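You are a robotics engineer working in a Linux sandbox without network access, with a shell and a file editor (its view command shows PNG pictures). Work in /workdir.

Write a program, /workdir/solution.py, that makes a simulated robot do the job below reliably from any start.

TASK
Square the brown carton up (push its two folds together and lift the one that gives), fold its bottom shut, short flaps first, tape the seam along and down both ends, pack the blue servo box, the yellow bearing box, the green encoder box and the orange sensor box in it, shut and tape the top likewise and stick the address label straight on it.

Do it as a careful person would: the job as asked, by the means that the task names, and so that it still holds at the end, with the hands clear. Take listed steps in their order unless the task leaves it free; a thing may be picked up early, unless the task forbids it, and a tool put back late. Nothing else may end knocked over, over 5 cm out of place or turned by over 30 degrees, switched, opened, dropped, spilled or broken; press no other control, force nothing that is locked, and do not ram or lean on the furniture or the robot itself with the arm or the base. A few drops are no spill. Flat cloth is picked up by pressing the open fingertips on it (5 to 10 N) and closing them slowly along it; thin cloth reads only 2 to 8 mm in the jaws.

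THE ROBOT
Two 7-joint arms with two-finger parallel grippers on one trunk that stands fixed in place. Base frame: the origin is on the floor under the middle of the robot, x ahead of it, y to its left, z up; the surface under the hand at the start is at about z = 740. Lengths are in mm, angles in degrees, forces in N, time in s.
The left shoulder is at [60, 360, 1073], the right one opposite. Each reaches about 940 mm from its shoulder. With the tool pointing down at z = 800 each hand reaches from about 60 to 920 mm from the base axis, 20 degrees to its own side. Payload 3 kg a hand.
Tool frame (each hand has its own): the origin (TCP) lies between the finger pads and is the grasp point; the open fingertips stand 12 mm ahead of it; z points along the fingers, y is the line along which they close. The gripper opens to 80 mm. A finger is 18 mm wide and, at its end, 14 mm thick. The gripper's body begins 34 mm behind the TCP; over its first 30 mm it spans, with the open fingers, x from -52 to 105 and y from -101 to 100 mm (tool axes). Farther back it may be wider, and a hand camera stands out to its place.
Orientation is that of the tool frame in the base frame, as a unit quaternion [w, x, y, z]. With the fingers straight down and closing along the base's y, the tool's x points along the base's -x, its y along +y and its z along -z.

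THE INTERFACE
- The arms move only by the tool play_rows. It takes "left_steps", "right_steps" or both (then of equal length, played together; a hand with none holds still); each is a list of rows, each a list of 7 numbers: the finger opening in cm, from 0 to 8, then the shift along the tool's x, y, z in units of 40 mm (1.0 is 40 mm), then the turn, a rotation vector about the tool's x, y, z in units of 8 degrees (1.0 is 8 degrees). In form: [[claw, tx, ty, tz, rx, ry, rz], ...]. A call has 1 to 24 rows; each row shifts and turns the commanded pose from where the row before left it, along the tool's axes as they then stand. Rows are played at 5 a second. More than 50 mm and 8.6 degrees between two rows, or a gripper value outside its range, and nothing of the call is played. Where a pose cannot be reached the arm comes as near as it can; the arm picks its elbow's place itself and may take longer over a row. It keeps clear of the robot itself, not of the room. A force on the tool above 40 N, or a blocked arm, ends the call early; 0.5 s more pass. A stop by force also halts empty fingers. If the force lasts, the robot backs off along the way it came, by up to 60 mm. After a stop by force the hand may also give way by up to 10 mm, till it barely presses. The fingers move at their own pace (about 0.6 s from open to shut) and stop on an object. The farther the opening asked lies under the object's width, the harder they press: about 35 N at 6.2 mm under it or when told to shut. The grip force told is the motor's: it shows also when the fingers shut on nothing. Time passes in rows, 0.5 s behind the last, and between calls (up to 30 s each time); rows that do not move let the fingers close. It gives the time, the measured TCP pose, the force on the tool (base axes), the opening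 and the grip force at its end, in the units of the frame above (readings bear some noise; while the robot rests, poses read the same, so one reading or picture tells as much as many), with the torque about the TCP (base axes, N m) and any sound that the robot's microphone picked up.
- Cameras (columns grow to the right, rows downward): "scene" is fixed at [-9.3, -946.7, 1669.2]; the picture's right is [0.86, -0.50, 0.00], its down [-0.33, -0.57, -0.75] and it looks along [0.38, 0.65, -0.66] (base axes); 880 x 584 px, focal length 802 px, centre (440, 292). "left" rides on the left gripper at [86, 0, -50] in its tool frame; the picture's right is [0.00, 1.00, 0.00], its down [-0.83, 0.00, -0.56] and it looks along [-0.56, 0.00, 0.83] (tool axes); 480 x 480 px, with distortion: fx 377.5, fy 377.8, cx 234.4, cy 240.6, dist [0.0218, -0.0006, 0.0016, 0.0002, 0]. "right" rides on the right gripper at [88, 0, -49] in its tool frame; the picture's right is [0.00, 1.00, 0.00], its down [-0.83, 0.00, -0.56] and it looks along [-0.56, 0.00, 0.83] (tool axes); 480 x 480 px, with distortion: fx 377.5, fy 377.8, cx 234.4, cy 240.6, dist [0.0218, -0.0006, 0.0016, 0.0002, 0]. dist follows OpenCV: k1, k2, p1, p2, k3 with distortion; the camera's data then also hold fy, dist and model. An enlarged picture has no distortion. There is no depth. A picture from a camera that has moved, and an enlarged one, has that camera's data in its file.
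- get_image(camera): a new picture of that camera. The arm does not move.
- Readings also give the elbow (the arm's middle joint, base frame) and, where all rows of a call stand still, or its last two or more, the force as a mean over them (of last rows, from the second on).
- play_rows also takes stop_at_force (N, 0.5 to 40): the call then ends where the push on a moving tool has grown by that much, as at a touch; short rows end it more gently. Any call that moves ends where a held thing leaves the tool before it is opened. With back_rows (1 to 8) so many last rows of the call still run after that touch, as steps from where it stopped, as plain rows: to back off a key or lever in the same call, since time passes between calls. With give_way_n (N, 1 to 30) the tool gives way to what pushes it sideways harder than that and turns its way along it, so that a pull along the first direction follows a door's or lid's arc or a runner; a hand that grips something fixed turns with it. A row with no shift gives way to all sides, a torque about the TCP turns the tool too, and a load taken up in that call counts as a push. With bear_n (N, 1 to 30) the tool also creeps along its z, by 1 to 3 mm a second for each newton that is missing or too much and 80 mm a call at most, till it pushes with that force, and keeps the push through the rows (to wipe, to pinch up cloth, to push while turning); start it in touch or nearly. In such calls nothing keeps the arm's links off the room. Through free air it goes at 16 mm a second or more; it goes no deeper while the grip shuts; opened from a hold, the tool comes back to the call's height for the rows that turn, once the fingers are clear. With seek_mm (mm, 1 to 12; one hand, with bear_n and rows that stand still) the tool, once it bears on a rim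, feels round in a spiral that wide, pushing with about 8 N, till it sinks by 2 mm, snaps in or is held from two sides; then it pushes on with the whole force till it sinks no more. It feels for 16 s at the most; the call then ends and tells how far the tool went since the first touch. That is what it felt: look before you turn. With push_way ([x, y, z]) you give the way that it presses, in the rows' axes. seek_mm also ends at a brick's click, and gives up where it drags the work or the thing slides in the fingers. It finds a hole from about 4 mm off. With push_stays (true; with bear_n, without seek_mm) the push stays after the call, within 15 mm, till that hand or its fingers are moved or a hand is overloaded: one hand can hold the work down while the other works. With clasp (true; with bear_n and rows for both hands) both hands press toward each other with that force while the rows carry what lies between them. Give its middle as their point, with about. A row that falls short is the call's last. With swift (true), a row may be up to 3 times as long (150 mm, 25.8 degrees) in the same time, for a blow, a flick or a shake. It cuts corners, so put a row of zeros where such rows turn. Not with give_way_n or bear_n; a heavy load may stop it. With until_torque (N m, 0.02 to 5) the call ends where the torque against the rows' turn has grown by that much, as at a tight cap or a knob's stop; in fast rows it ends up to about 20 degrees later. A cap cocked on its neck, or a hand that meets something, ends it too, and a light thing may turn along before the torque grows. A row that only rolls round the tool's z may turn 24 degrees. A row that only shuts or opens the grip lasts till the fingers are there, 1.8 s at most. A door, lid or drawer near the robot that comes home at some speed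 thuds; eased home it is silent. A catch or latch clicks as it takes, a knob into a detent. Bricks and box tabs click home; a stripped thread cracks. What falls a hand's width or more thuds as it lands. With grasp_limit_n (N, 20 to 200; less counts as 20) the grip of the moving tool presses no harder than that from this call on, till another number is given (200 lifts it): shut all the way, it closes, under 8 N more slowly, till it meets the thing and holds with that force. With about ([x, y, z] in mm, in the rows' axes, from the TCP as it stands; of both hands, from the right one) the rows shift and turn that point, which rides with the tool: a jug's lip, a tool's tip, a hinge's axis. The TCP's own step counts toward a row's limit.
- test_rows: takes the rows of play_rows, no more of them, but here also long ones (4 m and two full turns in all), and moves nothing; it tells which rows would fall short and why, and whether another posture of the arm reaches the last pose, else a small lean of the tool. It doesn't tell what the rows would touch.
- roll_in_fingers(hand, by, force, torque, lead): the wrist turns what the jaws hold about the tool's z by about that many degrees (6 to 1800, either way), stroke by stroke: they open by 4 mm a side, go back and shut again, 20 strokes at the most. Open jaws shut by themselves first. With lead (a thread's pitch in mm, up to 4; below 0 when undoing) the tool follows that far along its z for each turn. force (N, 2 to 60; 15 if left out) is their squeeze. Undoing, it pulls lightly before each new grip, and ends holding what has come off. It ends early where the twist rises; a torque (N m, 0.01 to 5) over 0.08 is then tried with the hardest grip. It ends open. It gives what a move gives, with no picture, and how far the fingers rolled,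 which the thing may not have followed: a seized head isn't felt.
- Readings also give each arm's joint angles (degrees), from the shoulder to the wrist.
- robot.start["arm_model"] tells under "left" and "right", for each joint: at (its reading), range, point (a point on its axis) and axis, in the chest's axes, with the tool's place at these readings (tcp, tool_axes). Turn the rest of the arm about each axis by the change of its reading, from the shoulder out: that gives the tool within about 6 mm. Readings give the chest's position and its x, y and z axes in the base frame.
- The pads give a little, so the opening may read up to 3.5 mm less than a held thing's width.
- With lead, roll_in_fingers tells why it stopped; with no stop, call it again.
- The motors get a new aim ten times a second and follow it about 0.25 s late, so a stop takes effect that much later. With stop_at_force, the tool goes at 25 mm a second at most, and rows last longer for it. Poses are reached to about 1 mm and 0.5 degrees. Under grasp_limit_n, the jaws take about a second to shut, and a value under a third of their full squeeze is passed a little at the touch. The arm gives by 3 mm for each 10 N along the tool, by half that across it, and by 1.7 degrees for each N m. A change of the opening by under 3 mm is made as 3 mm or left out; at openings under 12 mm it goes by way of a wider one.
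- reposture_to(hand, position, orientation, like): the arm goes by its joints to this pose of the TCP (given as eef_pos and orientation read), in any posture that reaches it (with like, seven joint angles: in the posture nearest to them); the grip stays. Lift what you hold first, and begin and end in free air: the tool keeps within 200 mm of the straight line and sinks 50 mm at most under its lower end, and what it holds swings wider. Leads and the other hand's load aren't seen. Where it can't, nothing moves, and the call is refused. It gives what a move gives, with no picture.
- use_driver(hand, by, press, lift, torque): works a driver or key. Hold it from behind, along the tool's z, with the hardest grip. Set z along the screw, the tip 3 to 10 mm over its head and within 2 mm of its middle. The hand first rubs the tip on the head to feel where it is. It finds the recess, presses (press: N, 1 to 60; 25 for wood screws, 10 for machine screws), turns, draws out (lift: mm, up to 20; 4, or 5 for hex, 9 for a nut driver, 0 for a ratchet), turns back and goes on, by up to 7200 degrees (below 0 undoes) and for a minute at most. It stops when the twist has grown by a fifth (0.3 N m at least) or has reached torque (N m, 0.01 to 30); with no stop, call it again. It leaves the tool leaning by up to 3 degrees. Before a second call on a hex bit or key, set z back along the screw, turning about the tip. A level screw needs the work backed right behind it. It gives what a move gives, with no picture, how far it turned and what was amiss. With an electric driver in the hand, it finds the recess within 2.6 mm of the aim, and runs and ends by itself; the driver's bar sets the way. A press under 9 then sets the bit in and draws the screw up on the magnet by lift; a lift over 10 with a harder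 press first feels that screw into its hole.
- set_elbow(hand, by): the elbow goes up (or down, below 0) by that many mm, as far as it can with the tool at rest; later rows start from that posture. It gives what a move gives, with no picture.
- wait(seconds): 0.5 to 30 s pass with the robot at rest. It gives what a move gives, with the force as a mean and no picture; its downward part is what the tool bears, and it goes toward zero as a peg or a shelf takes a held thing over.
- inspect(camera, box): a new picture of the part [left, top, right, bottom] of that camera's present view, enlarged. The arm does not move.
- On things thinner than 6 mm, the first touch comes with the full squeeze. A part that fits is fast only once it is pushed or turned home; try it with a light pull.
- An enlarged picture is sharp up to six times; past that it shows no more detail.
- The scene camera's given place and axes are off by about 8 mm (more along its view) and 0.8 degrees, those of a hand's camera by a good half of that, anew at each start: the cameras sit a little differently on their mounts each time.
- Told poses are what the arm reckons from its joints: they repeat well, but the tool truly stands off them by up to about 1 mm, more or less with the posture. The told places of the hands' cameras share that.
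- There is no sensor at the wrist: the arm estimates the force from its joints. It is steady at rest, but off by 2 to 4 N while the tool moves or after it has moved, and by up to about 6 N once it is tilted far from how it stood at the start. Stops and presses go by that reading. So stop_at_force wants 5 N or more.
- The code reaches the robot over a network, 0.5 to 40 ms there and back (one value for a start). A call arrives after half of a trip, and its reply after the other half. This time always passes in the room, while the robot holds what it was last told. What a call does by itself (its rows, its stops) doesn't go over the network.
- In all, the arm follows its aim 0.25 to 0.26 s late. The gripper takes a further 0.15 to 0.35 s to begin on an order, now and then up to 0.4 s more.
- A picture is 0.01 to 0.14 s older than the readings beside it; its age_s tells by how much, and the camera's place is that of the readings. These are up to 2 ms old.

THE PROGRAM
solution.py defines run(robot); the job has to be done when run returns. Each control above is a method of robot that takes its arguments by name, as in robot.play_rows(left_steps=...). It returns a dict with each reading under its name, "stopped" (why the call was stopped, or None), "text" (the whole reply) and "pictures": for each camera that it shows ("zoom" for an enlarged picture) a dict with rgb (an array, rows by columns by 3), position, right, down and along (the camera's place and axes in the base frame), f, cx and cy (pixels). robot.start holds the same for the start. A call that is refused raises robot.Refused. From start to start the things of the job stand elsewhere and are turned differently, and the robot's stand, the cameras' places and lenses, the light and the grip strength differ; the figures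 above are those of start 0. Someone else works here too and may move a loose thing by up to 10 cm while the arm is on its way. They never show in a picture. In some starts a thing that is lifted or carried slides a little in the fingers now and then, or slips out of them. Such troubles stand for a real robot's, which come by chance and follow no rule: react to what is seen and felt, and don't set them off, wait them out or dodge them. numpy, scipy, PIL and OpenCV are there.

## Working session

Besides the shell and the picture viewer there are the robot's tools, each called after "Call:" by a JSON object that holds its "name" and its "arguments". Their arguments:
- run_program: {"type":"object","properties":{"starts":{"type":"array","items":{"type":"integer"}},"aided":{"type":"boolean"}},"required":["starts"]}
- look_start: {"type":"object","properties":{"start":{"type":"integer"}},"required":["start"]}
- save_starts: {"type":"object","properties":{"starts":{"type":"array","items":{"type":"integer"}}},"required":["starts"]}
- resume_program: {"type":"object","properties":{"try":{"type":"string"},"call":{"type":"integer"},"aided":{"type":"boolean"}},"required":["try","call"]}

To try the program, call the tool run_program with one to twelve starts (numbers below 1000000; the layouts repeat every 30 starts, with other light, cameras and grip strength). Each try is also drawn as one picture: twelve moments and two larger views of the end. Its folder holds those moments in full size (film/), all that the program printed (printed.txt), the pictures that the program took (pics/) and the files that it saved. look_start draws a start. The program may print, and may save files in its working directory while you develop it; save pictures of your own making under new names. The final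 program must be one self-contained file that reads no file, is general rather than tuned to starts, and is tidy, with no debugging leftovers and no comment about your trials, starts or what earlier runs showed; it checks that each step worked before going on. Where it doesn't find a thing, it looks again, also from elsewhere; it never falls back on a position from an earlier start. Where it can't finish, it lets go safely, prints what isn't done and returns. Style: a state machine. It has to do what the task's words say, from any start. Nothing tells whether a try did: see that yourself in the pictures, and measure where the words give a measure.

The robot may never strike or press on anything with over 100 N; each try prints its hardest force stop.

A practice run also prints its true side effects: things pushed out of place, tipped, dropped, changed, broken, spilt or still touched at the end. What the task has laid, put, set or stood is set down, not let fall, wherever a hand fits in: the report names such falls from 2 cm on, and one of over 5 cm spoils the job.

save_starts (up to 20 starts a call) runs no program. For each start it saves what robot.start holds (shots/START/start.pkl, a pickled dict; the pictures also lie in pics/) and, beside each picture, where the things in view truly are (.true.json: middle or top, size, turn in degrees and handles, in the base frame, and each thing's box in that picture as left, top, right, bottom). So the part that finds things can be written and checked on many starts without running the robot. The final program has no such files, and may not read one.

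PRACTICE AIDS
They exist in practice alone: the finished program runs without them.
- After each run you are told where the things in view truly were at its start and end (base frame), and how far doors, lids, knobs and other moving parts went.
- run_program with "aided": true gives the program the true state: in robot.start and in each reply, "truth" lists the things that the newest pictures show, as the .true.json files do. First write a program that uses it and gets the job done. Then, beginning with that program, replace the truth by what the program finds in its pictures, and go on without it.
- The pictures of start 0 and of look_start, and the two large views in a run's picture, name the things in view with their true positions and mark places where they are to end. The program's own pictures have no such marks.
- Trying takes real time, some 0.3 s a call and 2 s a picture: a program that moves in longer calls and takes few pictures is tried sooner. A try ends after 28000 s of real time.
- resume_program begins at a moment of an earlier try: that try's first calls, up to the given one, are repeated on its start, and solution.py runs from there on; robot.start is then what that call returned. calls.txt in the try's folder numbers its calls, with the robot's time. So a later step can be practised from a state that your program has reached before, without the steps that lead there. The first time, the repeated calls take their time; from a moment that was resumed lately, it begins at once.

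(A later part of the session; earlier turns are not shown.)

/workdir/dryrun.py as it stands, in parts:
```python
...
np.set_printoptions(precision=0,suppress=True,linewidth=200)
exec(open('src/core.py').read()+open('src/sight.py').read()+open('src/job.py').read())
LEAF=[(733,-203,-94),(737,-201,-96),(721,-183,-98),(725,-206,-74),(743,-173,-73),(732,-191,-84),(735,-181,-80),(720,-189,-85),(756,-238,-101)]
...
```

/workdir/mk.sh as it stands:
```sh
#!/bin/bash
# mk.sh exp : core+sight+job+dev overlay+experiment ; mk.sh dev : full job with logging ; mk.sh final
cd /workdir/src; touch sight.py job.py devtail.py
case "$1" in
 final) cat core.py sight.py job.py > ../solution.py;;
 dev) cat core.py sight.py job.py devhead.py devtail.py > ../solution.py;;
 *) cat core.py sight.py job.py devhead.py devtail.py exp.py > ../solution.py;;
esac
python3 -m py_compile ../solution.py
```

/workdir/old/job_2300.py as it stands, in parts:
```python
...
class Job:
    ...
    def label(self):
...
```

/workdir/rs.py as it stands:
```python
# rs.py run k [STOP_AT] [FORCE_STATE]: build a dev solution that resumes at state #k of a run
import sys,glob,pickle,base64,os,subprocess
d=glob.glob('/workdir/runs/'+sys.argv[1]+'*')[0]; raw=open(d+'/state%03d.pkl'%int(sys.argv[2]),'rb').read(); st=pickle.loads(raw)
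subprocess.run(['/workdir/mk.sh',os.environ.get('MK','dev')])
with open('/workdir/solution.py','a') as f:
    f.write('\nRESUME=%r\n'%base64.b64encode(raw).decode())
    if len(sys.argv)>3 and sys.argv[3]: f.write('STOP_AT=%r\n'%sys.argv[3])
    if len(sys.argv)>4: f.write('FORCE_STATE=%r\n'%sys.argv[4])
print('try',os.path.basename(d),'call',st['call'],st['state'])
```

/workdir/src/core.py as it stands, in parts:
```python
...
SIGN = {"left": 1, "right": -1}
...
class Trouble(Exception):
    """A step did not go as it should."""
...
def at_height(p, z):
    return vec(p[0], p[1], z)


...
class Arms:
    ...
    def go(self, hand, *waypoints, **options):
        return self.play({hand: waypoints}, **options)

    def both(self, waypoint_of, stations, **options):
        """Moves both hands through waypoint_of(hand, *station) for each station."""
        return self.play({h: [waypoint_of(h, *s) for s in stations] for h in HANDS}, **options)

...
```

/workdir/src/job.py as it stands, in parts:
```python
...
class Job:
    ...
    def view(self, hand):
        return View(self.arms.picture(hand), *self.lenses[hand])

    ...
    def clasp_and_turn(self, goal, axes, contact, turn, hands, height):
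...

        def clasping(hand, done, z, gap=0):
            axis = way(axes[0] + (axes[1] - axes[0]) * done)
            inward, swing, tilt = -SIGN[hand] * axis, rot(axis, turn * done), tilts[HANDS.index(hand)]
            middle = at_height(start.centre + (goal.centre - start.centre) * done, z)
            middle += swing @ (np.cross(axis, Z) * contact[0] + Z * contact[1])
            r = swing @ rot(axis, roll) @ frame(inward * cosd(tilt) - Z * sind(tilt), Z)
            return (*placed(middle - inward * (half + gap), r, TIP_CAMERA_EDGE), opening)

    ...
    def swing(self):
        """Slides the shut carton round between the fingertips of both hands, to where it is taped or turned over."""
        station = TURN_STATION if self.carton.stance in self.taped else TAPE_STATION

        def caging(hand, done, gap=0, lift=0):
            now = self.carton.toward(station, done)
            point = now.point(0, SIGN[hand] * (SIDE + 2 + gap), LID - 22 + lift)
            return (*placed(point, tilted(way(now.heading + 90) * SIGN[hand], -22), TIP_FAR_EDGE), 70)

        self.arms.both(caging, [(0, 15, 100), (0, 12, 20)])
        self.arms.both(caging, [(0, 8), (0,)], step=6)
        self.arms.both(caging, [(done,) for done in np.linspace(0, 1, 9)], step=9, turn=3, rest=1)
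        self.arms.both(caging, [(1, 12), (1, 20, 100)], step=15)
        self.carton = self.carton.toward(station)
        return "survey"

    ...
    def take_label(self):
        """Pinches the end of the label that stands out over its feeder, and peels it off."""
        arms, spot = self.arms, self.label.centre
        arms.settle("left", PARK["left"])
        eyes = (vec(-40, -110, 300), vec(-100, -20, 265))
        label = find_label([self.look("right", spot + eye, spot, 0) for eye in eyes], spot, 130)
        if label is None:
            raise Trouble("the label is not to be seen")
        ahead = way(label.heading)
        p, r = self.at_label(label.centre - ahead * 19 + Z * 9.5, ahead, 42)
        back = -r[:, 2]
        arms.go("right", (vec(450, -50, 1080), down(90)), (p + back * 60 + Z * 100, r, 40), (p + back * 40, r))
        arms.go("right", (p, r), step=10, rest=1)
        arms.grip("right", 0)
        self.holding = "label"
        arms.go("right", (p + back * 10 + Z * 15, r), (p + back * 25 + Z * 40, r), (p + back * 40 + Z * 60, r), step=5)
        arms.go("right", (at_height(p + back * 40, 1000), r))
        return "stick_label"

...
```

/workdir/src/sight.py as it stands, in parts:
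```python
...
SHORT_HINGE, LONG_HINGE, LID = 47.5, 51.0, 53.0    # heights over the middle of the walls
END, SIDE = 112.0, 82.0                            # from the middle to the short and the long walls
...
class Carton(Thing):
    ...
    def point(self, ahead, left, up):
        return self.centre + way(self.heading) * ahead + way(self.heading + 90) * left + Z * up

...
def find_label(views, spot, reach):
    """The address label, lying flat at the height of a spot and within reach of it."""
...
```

```bash
cd /workdir && cut -c1-170 runs/080_start54/log.txt | grep -v "??" | head -24; cat t8.py; ls runs/080_start54/*.pkl | tr '\n' ' '; python3 t8.py 080 98 99 100
```

```text
== #62 take_label t=1096 call 501 cpu 1
1098.6 take_label:1420 Sl [ 400  560 1120] e [-0.8  0.  -0.4] F [-0.3 -2.1 -1. ] op 79.9 q [-30, -29, -1, 141, 0, 68, -30]
1100.3 aim_camera:824 Sr [ 587   50 1046] e [0.3 0.6 0.3] F [ 0.2 -2.2 -1.1] op 79.9 q [25, 26, 8, 88, 24, 73, 21]
1101.2 aim_camera:825 r [ 587   50 1046] e [0.3 0.2 0.2] F [ 0.3 -2.1 -0.5] op 79.9 q [25, 26, 8, 88, 24, 73, 20]
1102.5 aim_camera:824 Sr [ 542  119 1024] e [0.1 0.2 0.5] F [-0.3 -0.9 -0.7] op 79.9 q [42, 26, 2, 90, 6, 65, 41]
1103.4 aim_camera:825 r [ 542  119 1024] e [0.  0.2 0.5] F [-0.1 -1.3 -0.8] op 79.9 q [42, 26, 2, 90, 6, 65, 41]
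  LABEL v98 [561.5 134.8 815.5] h-10.6 tilt 0 0.90 | true [561.0, 134.0, 815.0] h-101.0 tilt 0
1109.2 take_label:1428 r [505 145 860] e [-0.5  0.1 -0.1] F [-1.1  0.6  0.4] op 39.9 q [51, 36, 6, 106, -77, 47, 36]
1110.7 take_label:1429 r [534 140 833] e [-0.  -0.4 -0.5] F [-1.   1.8  0.2] op 39.9 q [49, 40, 4, 102, -79, 45, 36]
1111.8 take_label:1430 Gr [534 140 833] e [-0.  -0.4 -0.6] F [-1.   1.8  0.1] op 0.0 gf 23.5 q [49, 40, 4, 102, -79, 45, 37]
1116.3 take_label:1432 r [505 145 920] e [-1.1 -0.1 -0.2] F [-0.4  0.  -1.6] op 0.0 q [50, 29, 7, 108, -73, 49, 30]
1117.2 take_label:1433 r [ 505  145 1000] e [-0.7  0.4 -0.2] F [-0.9  1.  -1.5] op 0.0 q [48, 21, 9, 108, -66, 52, 21]
== #63 stick_label t=1119 call 515 cpu 3
1122.6 stick_label:1443 r [ 452 -251 1017] e [-0.9 -0.3  0.5] F [-0.2  0.1  0. ] op 0.0 q [27, -10, -8, 135, -9, 73, 73]
1123.7 stick_label:1444 Sr [ 452 -251 1017] e [ 0.2 -0.2  0.2] F [ 0.1 -0.8 -0.9] op 0.0 q [22, -9, -3, 135, -8, 73, 72]
1125.2 stick_label:1445 r [ 452 -251  932] e [-0.1 -0.1  0.2] F [-0.5 -0.4  1.6] op 0.0 q [21, -1, -3, 140, -8, 60, 74]
1129.5 stick_label:1447 r [ 484 -224  873] e [-0.1 -0.2  0.1] F [-0.4 -1.5  1.2] op 0.0 q [22, 11, -2, 134, -8, 54, 76]
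1130.4 stick_label:1448 Gr [ 484 -224  873] e [-0.1 -0.2  0.2] F [-0.4 -1.5  1.2] op 13.9 gf 0.1 q [22, 11, -2, 134, -8, 54, 76]
1134.7 stick_label:1450 r [ 499 -211  917] e [-1. -1.  0.] F [-0.6  0.2 -2.6] op 13.9 q [22, 9, -1, 130, -7, 61, 75]
1136.6 stick_label:1453 r [ 468 -238  870] e [-0.8 -0.8  0.9] F [0.2 1.  0.1] op 0.0 q [19, 2, -2, 152, 0, 26, 67]
  stopped: stopped in row 8 (right hand): the force on the tool changed by as much as was asked; the commanded pose now lies on the row's line, as far along as the tool g
1138.7 stick_label:1454 r [ 467 -239  857] e [0. 0. 0.] F [-0.4 -0.9  1.2] op 0.0 q [19, 4, -2, 152, 0, 24, 67]
1139.7 stick_label:1455 r [ 468 -238  870] e [-0.7  0.2 -0.4] F [-1.5 -1.2 -1.8] op 0.0 q [19, 2, -2, 152, 1, 25, 66]
1141.3 stick_label:1453 r [ 468 -238  870] e [-0.7  0.2 -0.3] F [-1.5 -1.2 -1.8] op 26.1 q [19, 2, -2, 152, 1, 25, 66]
from off import *
vs={int(v['file'][-7:-4]):v for v in load(sys.argv[1])}
show([np.ascontiguousarray(np.rot90(vs[int(n)]['pic']['rgb'],2)) for n in sys.argv[2:]],4,330 if len(sys.argv)>4 else 480)
runs/080_start54/c102.pkl runs/080_start54/state062.pkl runs/080_start54/state063.pkl runs/080_start54/state064.pkl runs/080_start54/state065.pkl runs/080_start54/v097.pkl runs/080_start54/v098.pkl runs/080_start54/v099.pkl runs/080_start54/v100.pkl runs/080_start54/v101.pkl runs/080_start54/v102.pkl runs/080_start54/v103.pkl runs/080_start54/v104.pkl 
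```

View /workdir/m.png

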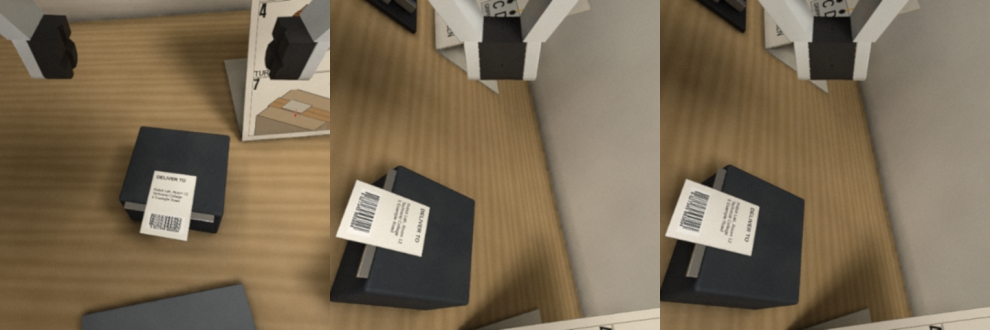

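```bash
cd /workdir && python3 - <<'E'
s=open('src/job.py').read()
s=s.replace('(p + back * 60 + Z * 100, r, 40)','(p + back * 60 + Z * 100, r, 56)')
open('src/job.py','w').write(s)
E
MK=exp python3 rs.py 074_start54 62
```

```text
try 074_start54 call 501 take_label
```

Call:
{"name": "resume_program", "arguments": {"try": "074_start54", "call": 501, "aided": true}}

```text
start 54: the program ran to its end; ended at 1170 s after 43 calls; force stops 0; side effects: none; picture: runs/081_start54/film.png
truly, at the start (base frame, mm): blue servo box middle [416.0, 183.0, 769.0], turned -80.0 degrees; brown carton inside top [406.0, -133.0, 823.0], turned -100.0 degrees; yellow bearing box middle [432.0, 89.0, 763.0], turned -80.0 degrees; green encoder box middle [331.0, 169.0, 766.0], turned -80.0 degrees; orange sensor box middle [347.0, 75.0, 767.0], turned -80.0 degrees; address label middle [561.0, 134.0, 815.0], turned -101.0 degrees; label feeder middle [605.0, 125.0, 777.0], turned -101.0 degrees; picking board middle [376.0, 131.0, 744.0], turned -80.0 degrees; brown carton back top flap middle [514.0, -313.0, 751.0], turned to 0.0 degrees (shut 90.0, open 0.0); carton leaflet middle [794.0, -182.0, 873.0], turned -88.0 degrees; brown carton right top flap middle [505.0, -342.0, 745.0], turned to -0.0 degrees (shut 90.0, open 0.0); brown carton front top flap middle [540.0, -156.0, 742.0], turned to 0.0 degrees (shut 90.0, open 0.0); brown carton back wall middle [424.0, -298.0, 751.0], turned to 178.0 degrees (shut 90.0, open 0.0); brown carton left top flap middle [541.0, -125.0, 748.0], turned to 0.0 degrees (shut 90.0, open 0.0); brown carton right wall middle [419.0, -328.0, 745.0], turned to 2.0 degrees (shut 90.0, open 0.0); brown carton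 left wall middle [455.0, -111.0, 748.0], turned to 2.0 degrees (shut 90.0, open 0.0)
truly, at the end (base frame, mm): brown carton middle [384.0, -131.0, 792.0], turned 39.0 degrees; address label middle [467.0, -240.0, 845.0], turned 131.0 degrees; brown carton back top flap middle [462.0, -226.0, 843.0], turned to 90.2 degrees (shut 90.0, open 0.0); brown carton back wall middle [488.0, -258.0, 792.0], turned to 90.5 degrees (shut 90.0, open 0.0); brown carton left top flap middle [380.0, -239.0, 838.0], turned to 91.1 degrees (shut 90.0, open 0.0); brown carton right top flap middle [491.0, -150.0, 839.0], turned to 90.4 degrees (shut 90.0, open 0.0); brown carton front top flap middle [409.0, -163.0, 843.0], turned to 90.3 degrees (shut 90.0, open 0.0); brown carton left wall middle [349.0, -265.0, 792.0], turned to 89.5 degrees (shut 90.0, open 0.0); brown carton right wall middle [523.0, -124.0, 792.0], turned to 89.5 degrees (shut 90.0, open 0.0); red tape gun middle [464.0, -522.0, 769.0], turned 1.0 degrees; carton leaflet middle [794.0, -182.0, 873.0], turned -88.0 degrees; picking board middle [376.0, 131.0, 744.0], turned -80.0 degrees; label feeder middle [605.0, 125.0, 777.0], turned -101.0 degrees
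truly, parts that move: brown carton back top flap turns from 90 (shut) to 0 (open) degrees: 0 at the start, 0 to 90.3 on the way, 90.2 at the end; brown carton right top flap turns from 90 (shut) to 0 (open) degrees: -0 at the start, -0 to 90.8 on the way, 90.4 at the end; brown carton front top flap turns from 90 (shut) to 0 (open) degrees: 0 at the start, 0 to 90.3 on the way, 90.3 at the end; brown carton back wall turns from 90 (shut) to 0 (open) degrees: 178 at the start, 90.5 to 178 on the way, 90.5 at the end; brown carton left top flap turns from 90 (shut) to 0 (open) degrees: 0 at the start, 0 to 91.1 on the way, 91.1 at the end; brown carton right wall turns from 90 (shut) to 0 (open) degrees: 2 at the start, 2 to 89.5 on the way, 89.5 at the end; brown carton left wall turns from 90 (shut) to 0 (open) degrees: 2 at the start, 2 to 89.5 on the way, 89.5 at the end
The carton is packed, taped and labelled.
```

```bash
cd /workdir && cut -c1-130 runs/081_start54/log.txt | grep  "take_label\|LABEL" | tail -7; python3 t8.py 081 99 100 103 104
```

```text
  LABEL v98 [561.4 134.7 815.5] h-10.6 tilt 0 0.90 | true [561.0, 134.0, 815.0] h-101.0 tilt 0
1109.3 take_label:1428 r [505 145 860] e [-0.7  0.1  0.4] F [-0.6  0.5  0. ] op 55.8 q [51, 35, 5, 106, -77, 47, 36]
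1110.8 take_label:1429 r [534 140 833] e [-0.2 -0.5 -0. ] F [-0.8  1.6  0. ] op 55.8 q [50, 40, 4, 102, -80, 45, 37]
1112.1 take_label:1430 Gr [534 140 833] e [ 0.8 -0.7  1.2] F [0.5 0.1 2.1] op 0.3 gf 28.4 q [50, 40, 4, 102, -79, 45, 36]
1116.7 take_label:1432 r [505 145 920] e [-0.9  0.4 -0.2] F [ 0.3  0.9 -1.3] op 0.3 q [50, 29, 7, 108, -73, 49, 30]
1117.5 take_label:1433 r [ 505  145 1000] e [-1.1  0.2 -0.5] F [-0.5  1.6 -1.5] op 0.3 q [49, 21, 9, 108, -66, 52, 21]
  LABEL v104 [ 467.5 -239.   845.5] h41.3 tilt 0 0.95 | true [467.0, -240.0, 845.0] h131.0 tilt 0
```

View /workdir/m.png

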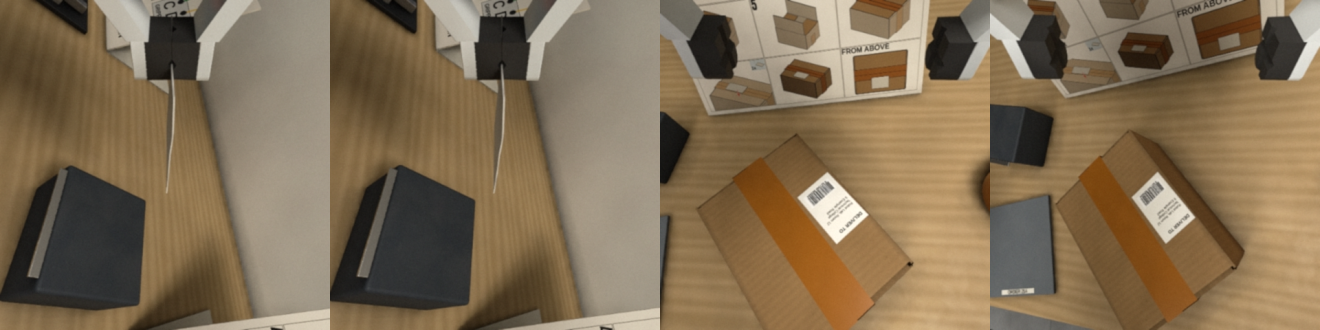

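```bash
cd /workdir && python3 - <<'E'
s=open('src/job.py').read()
s=s.replace('ahead * 19 + Z * 9.5','ahead * 19 + Z * 9')
s=s.replace('''        arms.go("right", (at_height(p + back * 40, 1000), r))
        return "stick_label"''','''        arms.go("right", (at_height(p + back * 40, 1000), r), rest=1)
        if find_label([self.view("right")], label.centre, 25):
            self.holding = None
            raise Trouble("the label is still on its feeder")
        return "stick_label"''')
open('src/job.py','w').write(s)
E
cat off.py | head -40; grep -n "== #\|PRINT" runs/074_start46/log.txt | sed -n 18,36p; awk '/== #.* swing/{f=1} f{print} /PRINT/{if(f) exit}' runs/074_start46/log.txt | cut -c1-190; grep -h "CARTON" runs/07[24]*/log.txt | grep -A0 "bottom up.*\[90, 90, 90, 90\] 0" | awk '$9+0<20 || 1' | grep -v "h[34][0-9]\." | cut -c1-110
```

```text
# offline helpers: load the program's parts and dumped views
import pickle,glob,sys,os,time
import numpy as np, cv2
np.set_printoptions(precision=1,suppress=True,linewidth=200)
exec(open('/workdir/src/core.py').read()+open('/workdir/src/sight.py').read(),globals())
def load(run):
    d=sorted(glob.glob('/workdir/runs/'+run+'*'),key=len)[0]; out=[]
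    for f in sorted(glob.glob(d+'/v*.pkl')):
        v=pickle.load(open(f,'rb')); v['pic']=dict(v['meta'],rgb=cv2.imdecode(np.frombuffer(v['png'],np.uint8),1)); v['file']=f
        v['T']={t['name'].replace('brown carton ',''):t for t in v['truth'] or []}; out.append(v)
    return out
def mounts_of(run,vs=None):
    d=sorted(glob.glob('/workdir/runs/'+run+'*'),key=len)[0]; f='/workdir/cal/%s.pkl'%(os.path.basename(d) if os.path.exists(d+'/v001.pkl') else d.split('_')[-1])
    if not os.path.exists(f):
        os.makedirs('/workdir/cal',exist_ok=True)
        pickle.dump(mount_errors([(v['hand'],View(v['pic'])) for v in (vs or load(run)) if v['tag']=='calib'][:8],FEEDER_TOP)[0],open(f,'wb'))
    return pickle.load(open(f,'rb'))
def gains_of(run,vs):
    d=sorted(glob.glob('/workdir/runs/'+run+'*'),key=len)[0]; f='/workdir/cal/g%s.pkl'%(os.path.basename(d) if os.path.exists(d+'/v001.pkl') else d.split('_')[-1])
    if not os.path.exists(f): pickle.dump({h:colour_gains([View(v['pic']) for v in vs if v['tag']=='calib' and v['hand']==h]) for h in HANDS},open(f,'wb'))
    return pickle.load(open(f,'rb'))
def views(run):
    vs=load(run); m=mounts_of(run,vs)
    G=gains_of(run,vs)
    for v in vs: v['view']=View(v['pic'],m[v['hand']],G[v['hand']])
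    return vs
def ortho(view,o,ex,ey,xr,yr,res=0.5,grid=10):
    xs=np.arange(xr[0],xr[1],res); ys=np.arange(yr[1],yr[0],-res)
    P=np.array(o,float)+xs[None,:,None]*np.array(ex,float)+ys[:,None,None]*np.array(ey,float)
    uv=view.project(P).astype(np.float32); im=cv2.remap(view.rgb,uv[...,0],uv[...,1],cv2.INTER_CUBIC)
    if grid:
        ov=im.copy()
        for g in range(int(np.ceil(xr[0]/grid))*grid,int(xr[1]),grid):
            c=int(round((g-xr[0])/res)); cv2.line(ov,(c,0),(c,im.shape[0]),(0,255,255) if g%50==0 else (255,255,255),1)
        for g in range(int(np.ceil(yr[0]/grid))*grid,int(yr[1]),grid):
            c=int(round((yr[1]-g)/res)); cv2.line(ov,(0,c),(im.shape[1],c),(0,255,255) if g%50==0 else (255,255,255),1)
        im=cv2.addWeighted(ov,.3,im,.7,0)
        for g in range(int(np.ceil(xr[0]/50))*50,int(xr[1]),50): cv2.putText(im,str(g),(int((g-xr[0])/res),12),0,.45,(255,255,0),1)
        for g in range(int(np.ceil(yr[0]/50))*50,int(yr[1]),50): cv2.putText(im,str(g),(0,int((yr[1]-g)/res)),0,.45,(255,255,0),1)
    return im
180:== #18 survey t=349 call 150 cpu 40
186:== #19 check_tape t=358 call 154 cpu 41
195:== #20 survey t=364 call 161 cpu 41
201:== #21 swing t=370 call 166 cpu 43
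210:== #22 survey t=382 call 172 cpu 43
216:== #23 stand_upright t=388 call 176 cpu 44
223:  PRINT stand_upright: stopped in row 5 (left hand): the force on the tool passed its limit at 40 N (the readings are from after the stop); the commanded pose is now the measured one
224:== #24 recover t=401 call 181 cpu 44
231:== #25 survey t=419 call 188 cpu 44
237:== #26 stand_upright t=427 call 192 cpu 45
252:== #27 survey t=455 call 203 cpu 45
258:== #28 stand_upright t=466 call 207 cpu 47
273:== #29 survey t=493 call 218 cpu 47
279:== #30 spread_long_flaps t=505 call 222 cpu 51
286:== #31 survey t=522 call 228 cpu 51
292:== #32 count_boxes t=528 call 232 cpu 56
293:== #33 pick_box t=528 call 232 cpu 56
313:== #34 stow_box t=574 call 252 cpu 71
322:== #35 survey t=596 call 258 cpu 71
== #21 swing t=370 call 166 cpu 43
373.4 swing:1013 l [ 378 -120  930] e [-0.3  0.3  0. ] F [ 0.9 -0.5 -0.4] op 70.1 q [45, 11, 10, 136, -17, 12, 20]
373.4 swing:1013 r [ 515 -289  930] e [-0.3  0.   0.1] F [ 0.7 -0.8 -0.8] op 69.8 q [1, 4, 2, 134, 21, 56, -140]
375.2 swing:1014 l [ 385 -129  910] e [-0.2 -0.4  0.4] F [ 2.1  3.  -1.2] op 70.1 q [46, 15, 8, 134, -20, 10, 22]
375.2 swing:1014 r [ 508 -279  910] e [-0.1  0.  -0.1] F [ 1.3 -1.   0.9] op 69.8 q [2, 6, 3, 136, 22, 53, -140]
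379.3 swing:1015 l [ 424 -109  910] e [-0.1  0.2  0.4] F [-0.9  1.  -0.8] op 70.1 q [6, 22, 44, 130, 0, 17, -44]
379.3 swing:1015 r [ 424 -303  910] e [ 0.1 -0.2  0.3] F [ 1.7 -0.2 -0.5] op 69.8 q [1, -12, 3, 160, 39, 37, -119]
381.5 swing:1016 l [ 424  -89 1010] e [0.  0.4 0.6] F [ 1.   1.5 -2. ] op 70.1 q [-9, 6, 58, 130, 18, 32, -56]
381.5 swing:1016 r [ 424 -323 1010] e [0.  0.2 0. ] F [ 0.7 -0.2 -0.6] op 69.8 q [-3, -27, 1, 156, 28, 55, -110]
== #22 survey t=382 call 172 cpu 43
383.9 aim_camera:798 Sl [ 377  -10 1196] e [0.1 0.3 0. ] F [ 1.4  0.7 -2.3] op 70.1 q [47, -21, 0, 127, 8, 62, -32]
385.3 aim_camera:799 l [ 377  -10 1196] e [0.1 0.1 0. ] F [ 0.5  0.  -0.8] op 80.0 q [47, -21, 0, 127, 8, 62, -32]
387.0 aim_camera:798 Sr [ 471 -402 1196] e [ 0.4 -0.3  0.6] F [ 0.4  1.  -0.1] op 69.8 q [-7, -23, -4, 123, 12, 86, -116]
388.3 aim_camera:799 r [ 471 -402 1196] e [ 0.3 -0.1 -0.3] F [0.2 1.  0.2] op 80.0 q [-7, -23, -4, 123, 12, 86, -116]
  CARTON v33 seen bottom up 443.1 -206.9 h-1.5 s90 [90, 90, 90, 90] 0.60 | true bottom up 442.0 -206.0 h0.0 s90 [90, 91, 90, 90] | 1s
== #23 stand_upright t=388 call 176 cpu 44
393.6 clasp_and_turn:975 Sl [ 469  -66 1073] e [-0.1 -0.4  0.2] F [ 0.6  2.2 -4.1] op 80.0 q [14, 8, 16, 129, 99, 73, 108]
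399.4 clasp_and_turn:975 Sr [ 459 -348 1072] e [ 0.  -0.  -0.1] F [ 0.8 -1.   2.6] op 80.0 q [-21, 1, -9, 140, 68, 107, 101]
  ?? stopped in row 5 (left hand) the force on the tool passed its limit at 40 N (the readings are from after the stop); the commanded pose is now the measured one
  stopped: stopped in row 5 (left hand): the force on the tool passed its limit at 40 N (the readings are from after the stop); the commanded pose is now the measured one
401.3 clasp_and_turn:976 l [ 468 -104  888] e [0. 0. 0.] F [ 2.3  1.6 -2.7] op 49.9 q [17, 35, 16, 120, 101, 70, 89]
401.3 clasp_and_turn:976 r [ 459 -311  884] e [0. 0. 0.] F [ 1.9 -0.7  0.6] op 49.9 q [-18, 28, -5, 136, 70, 98, 79]
  PRINT stand_upright: stopped in row 5 (left hand): the force on the tool passed its limit at 40 N (the readings are from after the stop); the commanded pose is now the measured one
  CARTON v35 seen bottom up 440.4 -206.2 h-0.2 s90 [90, 90, 90, 90] 0.62 | true bottom up 442.0 -204.5 h0.3 s9
  CARTON v37 seen bottom up 440.0 -205.0 h-0.8 s90 [90, 90, 90, 90] 0.61 | true bottom up 442.0 -204.5 h0.3 s9
  CARTON v39 seen bottom up 440.0 -205.0 h-0.5 s90 [90, 90, 90, 90] 0.63 | true bottom up 442.0 -204.5 h0.3 s9
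  CARTON v41 seen bottom up 440.0 -205.2 h-0.8 s90 [90, 90, 90, 90] 0.61 | true bottom up 442.0 -204.5 h0.3 s9
--
  CARTON v33 seen bottom up 444.1 -204.1 h0.7 s90 [90, 90, 90, 90] 0.63 | true bottom up 445.0 -204.5 h0.8 s90
--
  CARTON v41 seen bottom up 449.0 -205.6 h-0.9 s90 [90, 90, 90, 90] 0.54 | true bottom up 447.5 -205.0 h0.5 s9
--
  CARTON v33 seen bottom up 445.6 -204.8 h-0.4 s90 [90, 90, 90, 90] 0.63 | true bottom up 445.0 -205.0 h0.5 s9
--
  CARTON v33 seen bottom up 443.0 -205.6 h-0.4 s90 [90, 90, 90, 90] 0.61 | true bottom up 445.0 -205.0 h0.0 s9
--
  CARTON v33 seen bottom up 442.2 -204.1 h0.5 s90 [90, 90, 90, 90] 0.63 | true bottom up 444.0 -205.0 h0.5 s90
--
  CARTON v33 seen bottom up 446.9 -204.0 h-0.4 s90 [90, 90, 90, 90] 0.63 | true bottom up 447.0 -204.5 h0.3 s9
--
  CARTON v37 seen bottom up 449.0 -204.1 h-0.9 s90 [90, 90, 90, 90] 0.59 | true bottom up 448.5 -205.0 h0.0 s9
--
  CARTON v37 seen bottom up 443.4 -206.5 h-0.2 s90 [90, 90, 90, 90] 0.62 | true bottom up 445.0 -205.5 h0.3 s9
--
  CARTON v33 seen bottom up 443.1 -206.9 h-1.5 s90 [90, 90, 90, 90] 0.60 | true bottom up 442.0 -206.0 h0.0 s9
  CARTON v35 seen bottom up 443.7 -208.4 h-0.5 s90 [90, 90, 90, 90] 0.60 | true bottom up 442.0 -206.0 h0.0 s9
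--
  CARTON v33 seen bottom up 442.4 -204.5 h-0.2 s90 [90, 90, 90, 90] 0.62 | true bottom up 444.0 -205.0 h0.0 s9
--
  CARTON v33 seen bottom up 438.1 -205.6 h0.0 s90 [90, 90, 90, 90] 0.64 | true bottom up 438.0 -206.0 h0.5 s90
--
  CARTON v33 seen bottom up 430.6 -203.9 h-0.4 s90 [90, 90, 90, 90] 0.55 | true bottom up 432.5 -205.5 h1.3 s9
--
  CARTON v37 seen bottom up 444.0 -207.1 h-1.0 s90 [90, 90, 90, 90] 0.61 | true bottom up 445.0 -206.5 h-0.3 s
--
  CARTON v38 seen bottom up 442.6 -205.6 h0.1 s90 [90, 90, 90, 90] 0.64 | true bottom up 441.5 -206.0 h0.5 s90
--
  CARTON v33 seen bottom up 446.9 -208.6 h-0.2 s90 [90, 90, 90, 90] 0.62 | true bottom up 445.0 -205.5 h0.3 s9
--
  CARTON v33 seen bottom up 444.9 -205.1 h0.2 s90 [90, 90, 90, 90] 0.55 | true bottom up 445.0 -205.5 h0.8 s90
--
  CARTON v33 seen bottom up 445.0 -205.6 h-0.7 s90 [90, 90, 90, 90] 0.56 | true bottom up 444.0 -206.0 h0.0 s9
--
  CARTON v33 seen bottom up 439.7 -205.1 h0.2 s90 [90, 90, 90, 90] 0.55 | true bottom up 441.0 -206.5 h0.3 s90
--
  CARTON v33 seen bottom up 442.9 -207.5 h0.3 s90 [90, 90, 90, 90] 0.60 | true bottom up 442.0 -207.0 h0.0 s90
```

```bash
cd /workdir && python3 - <<'E'
s=open('src/job.py').read()
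s=s.replace('point = now.point(0, SIGN[hand] * (SIDE + 2 + gap), LID - 22 + lift)','point = now.point(0, SIGN[hand] * (SIDE - 0.5 + gap), LID - 22 + lift)')
s=s.replace('''        self.arms.both(caging, [(0, 15, 100), (0, 12, 20)])
        self.arms.both(caging, [(0, 8), (0,)], step=6)''','''        self.arms.both(caging, [(0, 18, 100), (0, 15, 20)])
        self.arms.both(caging, [(0, 11), (0,)], step=6)''')
s=s.replace('self.arms.both(caging, [(1, 12), (1, 20, 100)], step=15)','self.arms.both(caging, [(1, 15), (1, 23, 100)], step=15)')
s=s.replace('caging','clasping')
open('src/job.py','w').write(s)
E
python3 rs.py 074_start46 21 'state=="spread_long_flaps"'; grep -A16 "== #.* fold_both" runs/074_start50/log.txt | cut -c1-175 | grep -v aim_cam; grep -B8 -A3 "PRINT" runs/074_start50/log.txt | cut -c1-175
```

```text
try 074_start46 call 166 swing
== #9 fold_both_short_flaps t=167 call 69 cpu 23
174.8 fold_both_short_flaps:1053 l [444 -35 980] e [-0.5 -0.1  0. ] F [-0.8  1.5  2.3] op 80.0 q [38, 7, 8, 124, -1, 49, 46]
174.8 fold_both_short_flaps:1053 r [ 438 -393  980] e [0.  0.4 0.5] F [-0.4 -0.6  1.8] op 79.9 q [-27, -24, 23, 156, 12, 46, -12]
178.1 fold_both_short_flaps:1054 l [444 -77 900] e [-0.4 -2.8  2.4] F [ 0.  -1.7  6.4] op 80.0 q [40, 19, 9, 120, -4, 40, 50]
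178.1 fold_both_short_flaps:1054 r [ 438 -351  900] e [0.5 2.1 1.4] F [0.2 2.3 6. ] op 80.0 q [-25, -11, 29, 160, 11, 31, -5]
187.6 fold_both_short_flaps:1056 l [444 -40 980] e [-0.1  0.1 -0.2] F [-1.9  0.  -1.5] op 80.0 q [37, 7, 9, 124, -1, 49, 46]
187.6 fold_both_short_flaps:1056 r [ 438 -388  980] e [0.2 0.1 0. ] F [ 0.5 -0.7  0.4] op 79.9 q [-27, -24, 24, 156, 13, 47, -13]
188.7 fold_both_short_flaps:1057 l [ 444  -30 1040] e [0.  0.2 0.1] F [-0.7 -0.2  0.5] op 80.0 q [36, 2, 9, 121, 0, 57, 44]
188.7 fold_both_short_flaps:1057 r [ 438 -398 1040] e [-0.5 -0.1  0.5] F [-0.2 -0.9  1.8] op 79.9 q [-27, -30, 20, 151, 12, 57, -14]
== #10 survey t=189 call 76 cpu 23
  CARTON v18 seen bottom up 440.6 -214.0 h88.8 s90 [88, 82, 0, 0] 0.62 | true bottom up 440.5 -214.0 h89.2 s90 [89, 92, 0, 0] | 4s
== #11 fold_both_short_flaps t=196 call 80 cpu 27
205.2 fold_both_short_flaps:1053 l [444 -35 980] e [-0.3 -0.4 -0.1] F [1.6 1.6 2.1] op 80.0 q [38, 7, 8, 124, -1, 49, 45]
205.2 fold_both_short_flaps:1053 r [ 437 -393  980] e [-0.3  0.1  0.7] F [ 0.2 -1.1  1.6] op 79.9 q [-26, -24, 22, 156, 12, 47, -13]
208.6 fold_both_short_flaps:1054 l [444 -77 900] e [-0.8 -1.6  1.8] F [ 0.3 -4.1  4.9] op 80.0 q [40, 19, 9, 120, -4, 40, 50]
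208.6 fold_both_short_flaps:1054 r [ 438 -351  900] e [0.  1.  1.2] F [0.  1.3 5.3] op 80.0 q [-26, -12, 30, 160, 12, 31, -6]
218.8 fold_both_short_flaps:1056 l [444 -40 980] e [ 0.3  0.1 -0.1] F [-2.1  1.6 -0.2] op 80.0 q [38, 7, 9, 124, -1, 49, 46]
218.8 fold_both_short_flaps:1056 r [ 437 -388  980] e [ 0.1 -0.   0.2] F [-0.6 -0.3  2. ] op 79.9 q [-26, -24, 23, 156, 13, 47, -13]
219.8 fold_both_short_flaps:1057 l [ 445  -30 1040] e [0.2 0.  0.2] F [-0.1  0.3  0.6] op 80.0 q [37, 2, 8, 121, 0, 57, 44]
219.8 fold_both_short_flaps:1057 r [ 437 -398 1040] e [-0.1 -0.3  0.1] F [ 0.7 -0.4  1.5] op 79.9 q [-28, -30, 21, 151, 12, 58, -15]
== #12 survey t=220 call 87 cpu 27
  CARTON v20 seen bottom up 440.6 -213.1 h88.9 s90 [90, 84, 0, 0] 0.62 | true bottom up 440.0 -213.5 h89.5 s90 [92, 94, 0, 0] | 4s
== #13 fold_both_short_flaps t=227 call 91 cpu 32
235.5 fold_both_short_flaps:1053 l [444 -34 980] e [ 0.2 -0.4 -0.4] F [0.7 1.1 0.6] op 80.0 q [38, 7, 8, 124, -1, 49, 46]
235.5 fold_both_short_flaps:1053 r [ 437 -392  980] e [-0.3 -0.5  0. ] F [0.5 0.1 2.4] op 79.9 q [-28, -24, 24, 156, 13, 47, -14]
238.9 fold_both_short_flaps:1054 l [443 -76 900] e [-0.4 -1.5  1.6] F [ 0.1 -2.5  4.5] op 80.0 q [40, 19, 8, 121, -4, 40, 50]
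238.9 fold_both_short_flaps:1054 r [ 438 -350  900] e [0.4 0.7 0.5] F [0.9 1.6 4.7] op 80.0 q [-26, -11, 30, 160, 12, 31, -6]
248.4 fold_both_short_flaps:1056 l [444 -39 980] e [-0.1  0.3 -0.7] F [ 0.4 -0.5 -0.2] op 80.0 q [38, 7, 8, 124, -1, 49, 46]
248.4 fold_both_short_flaps:1056 r [ 437 -387  980] e [-0.4 -0.8  0.9] F [ 0.9 -0.8  1.7] op 79.9 q [-28, -24, 24, 156, 14, 47, -13]
249.3 fold_both_short_flaps:1057 l [ 444  -29 1040] e [-0.4 -0.7  0.3] F [-0.5  0.9  0.2] op 80.0 q [37, 2, 8, 121, 0, 57, 45]
249.3 fold_both_short_flaps:1057 r [ 437 -397 1040] e [-0.1 -0.3  0.8] F [ 0.6 -0.2  0.9] op 79.9 q [-27, -30, 21, 151, 12, 58, -14]
== #14 survey t=249 call 98 cpu 32
  CARTON v22 seen bottom up 439.3 -212.7 h88.7 s90 [90, 86, 0, 0] 0.60 | true bottom up 440.0 -213.5 h89.5 s90 [93, 94, 0, 0] | 4s
== #15 steer t=257 call 102 cpu 35
262.6 steer:1028 r [ 521 -215 1049] e [0.  0.1 0.4] F [ 0.3 -0.5  1.1] op 49.9 q [-3, -10, 20, 133, 4, 57, -74]
  BOX v64 yellow [435.8  96.3 762.1] h92.8 tilt 1 0.84 | true [436.0, 98.0, 763.0] h-87.0 tilt 0
772.6 pick_box:1277 Sr [350  92 980] e [ 0.1 -0.1  0.5] F [-0.9 -0.2  0.3] op 79.9 q [63, 1, -1, 136, -56, 36, -77]
774.2 pick_box:1278 r [350  92 840] e [-0.1 -0.1  0.1] F [ 0.5 -0.5  0.1] op 79.9 q [66, 20, -7, 133, -76, 27, -53]
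  CLOSE v65 [349.9  91.6 766.3] h93.1 tilt 0 -> [349.1  93.4 766.3] h93.1 tilt 0
775.8 pick_box:1280 r [350  92 815] e [ 0.   0.2 -0.1] F [-0.5  0.2 -0.1] op 70.0 q [67, 24, -7, 131, -80, 26, -49]
  ?? stopped in row 6 (right hand) the force on the tool changed by as much as was asked; the commanded pose now lies on the row's line, as far along as the tool got
  stopped: stopped in row 6 (right hand): the force on the tool changed by as much as was asked; the commanded pose now lies on the row's line, as far along as the tool got
777.7 pick_box:1281 r [350  93 800] e [0. 0. 0.] F [-0.1 -0.1 -0.1] op 70.0 q [67, 26, -7, 130, -82, 26, -46]
  PRINT pick_box: something is in the way of the fingers
== #43 recover t=778 call 336 cpu 120
780.5 recover:781 Gl [ 400  560 1120] e [ 0.2  0.3 -0.2] F [1.6 0.  1.4] op 80.0 gf 0.1 q [-30, -29, -1, 140, 0, 69, -30]
781.3 recover:783 Sl [ 400  560 1120] e [ 0.3  0.3 -0.1] F [1.5 0.  1.4] op 80.0 q [-30, -29, -1, 140, 0, 69, -30]
--
1322.9 aim_camera:799 l [ 388   -2 1133] e [ 0.7 -0.4  0.2] F [0.7 2.1 1.3] op 80.0 q [46, -19, -1, 133, 9, 54, -35]
  CARTON v113 seen upright 435.6 -197.0 h38.9 s90 [90, 90, 90, 90] 0.63 | true upright 435.5 -197.0 h38.7 s90 [90, 90, 90, 90] | 1s
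== #73 check_label t=1323 call 593 cpu 205
1328.0 aim_camera:798 Sr [ 466 -270 1081] e [ 0.4 -0.2  0.1] F [ 0.7 -0.5  1.3] op 80.0 q [9, -18, -1, 135, 9, 72, 4]
1329.0 aim_camera:799 r [ 466 -270 1081] e [ 0.3 -0.3  0.1] F [ 0.6 -0.4  1.3] op 80.0 q [9, -18, -1, 135, 9, 72, 4]
1330.5 aim_camera:798 Sr [ 534 -335 1069] e [0.1 0.6 0.2] F [ 1.3 -0.4  1.9] op 80.0 q [-5, 6, 0, 111, 18, 94, -14]
1331.4 aim_camera:799 r [ 534 -335 1069] e [-0.1  0.1  0. ] F [ 1.5 -0.5  1.9] op 80.0 q [-5, 6, 0, 111, 18, 94, -14]
  LABEL v115 [ 469.3 -244.3  845.5] h40.0 tilt 0 0.94 | true [469.0, -242.0, 845.0] h130.0 tilt 0
  PRINT The carton is packed, taped and labelled.
== #74 recover t=1331 call 600 cpu 205
1334.8 recover:781 Gl [ 388   -2 1133] e [ 0.7 -0.3  0.2] F [1.2 0.8 0.1] op 80.0 gf 0.0 q [46, -19, -1, 133, 9, 54, -35]
1337.7 recover:783 Sl [ 400  560 1120] e [-0.2 -0.4  0.3] F [ 1.  -0.1  1.2] op 80.0 q [-30, -29, -1, 140, 0, 69, -30]
```

Call:
{"name": "resume_program", "arguments": {"try": "074_start46", "call": 166, "aided": true}}

```text
start 46: the program ran to its end; ended at 505 s after 56 calls; force stops 1, the hardest at 40 N; side effects: none; picture: runs/082_start46/film.png
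truly, at the start (base frame, mm): brown carton middle [436.0, -152.0, 742.0], turned -98.0 degrees; blue servo box middle [424.0, 152.0, 769.0], turned -91.0 degrees; brown carton inside top [392.0, -145.0, 823.0], turned -98.0 degrees; yellow bearing box middle [423.0, 57.0, 763.0], turned -91.0 degrees; green encoder box middle [338.0, 153.0, 766.0], turned -91.0 degrees; orange sensor box middle [337.0, 58.0, 767.0], turned -91.0 degrees; address label middle [521.0, 73.0, 815.0], turned -80.0 degrees; label feeder middle [566.0, 81.0, 777.0], turned -80.0 degrees; brown carton back top flap middle [503.0, -323.0, 751.0], turned to 0.0 degrees (shut 90.0, open 0.0); picking board middle [376.0, 107.0, 744.0], turned -91.0 degrees; brown carton right top flap middle [495.0, -352.0, 745.0], turned to -0.0 degrees (shut 90.0, open 0.0); carton leaflet middle [780.0, -199.0, 873.0], turned -97.0 degrees; brown carton front top flap middle [526.0, -165.0, 742.0], turned to 0.0 degrees (shut 90.0, open 0.0); brown carton back wall middle [413.0, -310.0, 751.0], turned to 178.0 degrees (shut 90.0, open 0.0); brown carton left top flap middle [527.0, -135.0, 748.0], turned to 0.0 degrees (shut 90.0, open 0.0); brown carton right wall middle [409.0, -340.0, 745.0], turned to 2.0 degrees (shut 90.0, open 0.0)
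truly, at the end (base frame, mm): brown carton middle [441.0, -124.0, 792.0], turned 0.0 degrees; blue servo box middle [424.0, 152.0, 769.0], turned -91.0 degrees; yellow bearing box middle [423.0, 57.0, 763.0], turned -91.0 degrees; green encoder box middle [338.0, 153.0, 766.0], turned -91.0 degrees; orange sensor box middle [337.0, 58.0, 767.0], turned -91.0 degrees; address label middle [521.0, 75.0, 815.0], turned -81.0 degrees; brown carton back top flap middle [441.0, -287.0, 884.0], turned to 0.9 degrees (shut 90.0, open 0.0); brown carton front top flap middle [441.0, -124.0, 884.0], turned to 0.0 degrees (shut 90.0, open 0.0); brown carton right top flap middle [553.0, -207.0, 880.0], turned to 0.1 degrees (shut 90.0, open 0.0); brown carton left top flap middle [329.0, -205.0, 880.0], turned to 0.0 degrees (shut 90.0, open 0.0); brown carton back wall middle [441.0, -288.0, 792.0], turned to 90.5 degrees (shut 90.0, open 0.0); red tape gun middle [463.0, -548.0, 769.0], turned 14.0 degrees; brown carton right wall middle [553.0, -207.0, 792.0], turned to 89.5 degrees (shut 90.0, open 0.0); brown carton left wall middle [329.0, -205.0, 792.0], turned to 89.5 degrees (shut 90.0, open 0.0); picking board middle [376.0, 107.0, 744.0], turned -91.0 degrees; label feeder middle [566.0, 83.0, 777.0], turned -81.0 degrees
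truly, parts that move: brown carton back top flap turns from 90 (shut) to 0 (open) degrees: 0 at the start, -0.2 to 0.9 on the way, 0.9 at the end; brown carton right top flap turns from 90 (shut) to 0 (open) degrees: -0 at the start, -0 to 0.1 on the way, 0.1 at the end; brown carton front top flap turns from 90 (shut) to 0 (open) degrees: 0 at the start, -0.4 to 1 on the way, 0 at the end; brown carton back wall turns from 90 (shut) to 0 (open) degrees: 178 at the start, 45 to 178 on the way, 90.5 at the end; brown carton left top flap turns from 90 (shut) to 0 (open) degrees: 0 at the start, 0 to 0 on the way, 0 at the end; brown carton right wall turns from 90 (shut) to 0 (open) degrees: 2 at the start, 2 to 135 on the way, 89.5 at the end; brown carton right bottom flap turns from 90 (shut) to 0 (open) degrees: -0 at the start, -0 to 152.2 on the way, 89.9 at the end; brown carton back bottom flap turns from 90 (shut) to 0 (open) degrees: 0 at the start, -0.1 to 90.3 on the way, 90.1 at the end
stand_upright: stopped in row 5 (left hand): the force on the tool passed its limit at 40 N (the readings are from after the stop); the commanded pose is now the measured one
```

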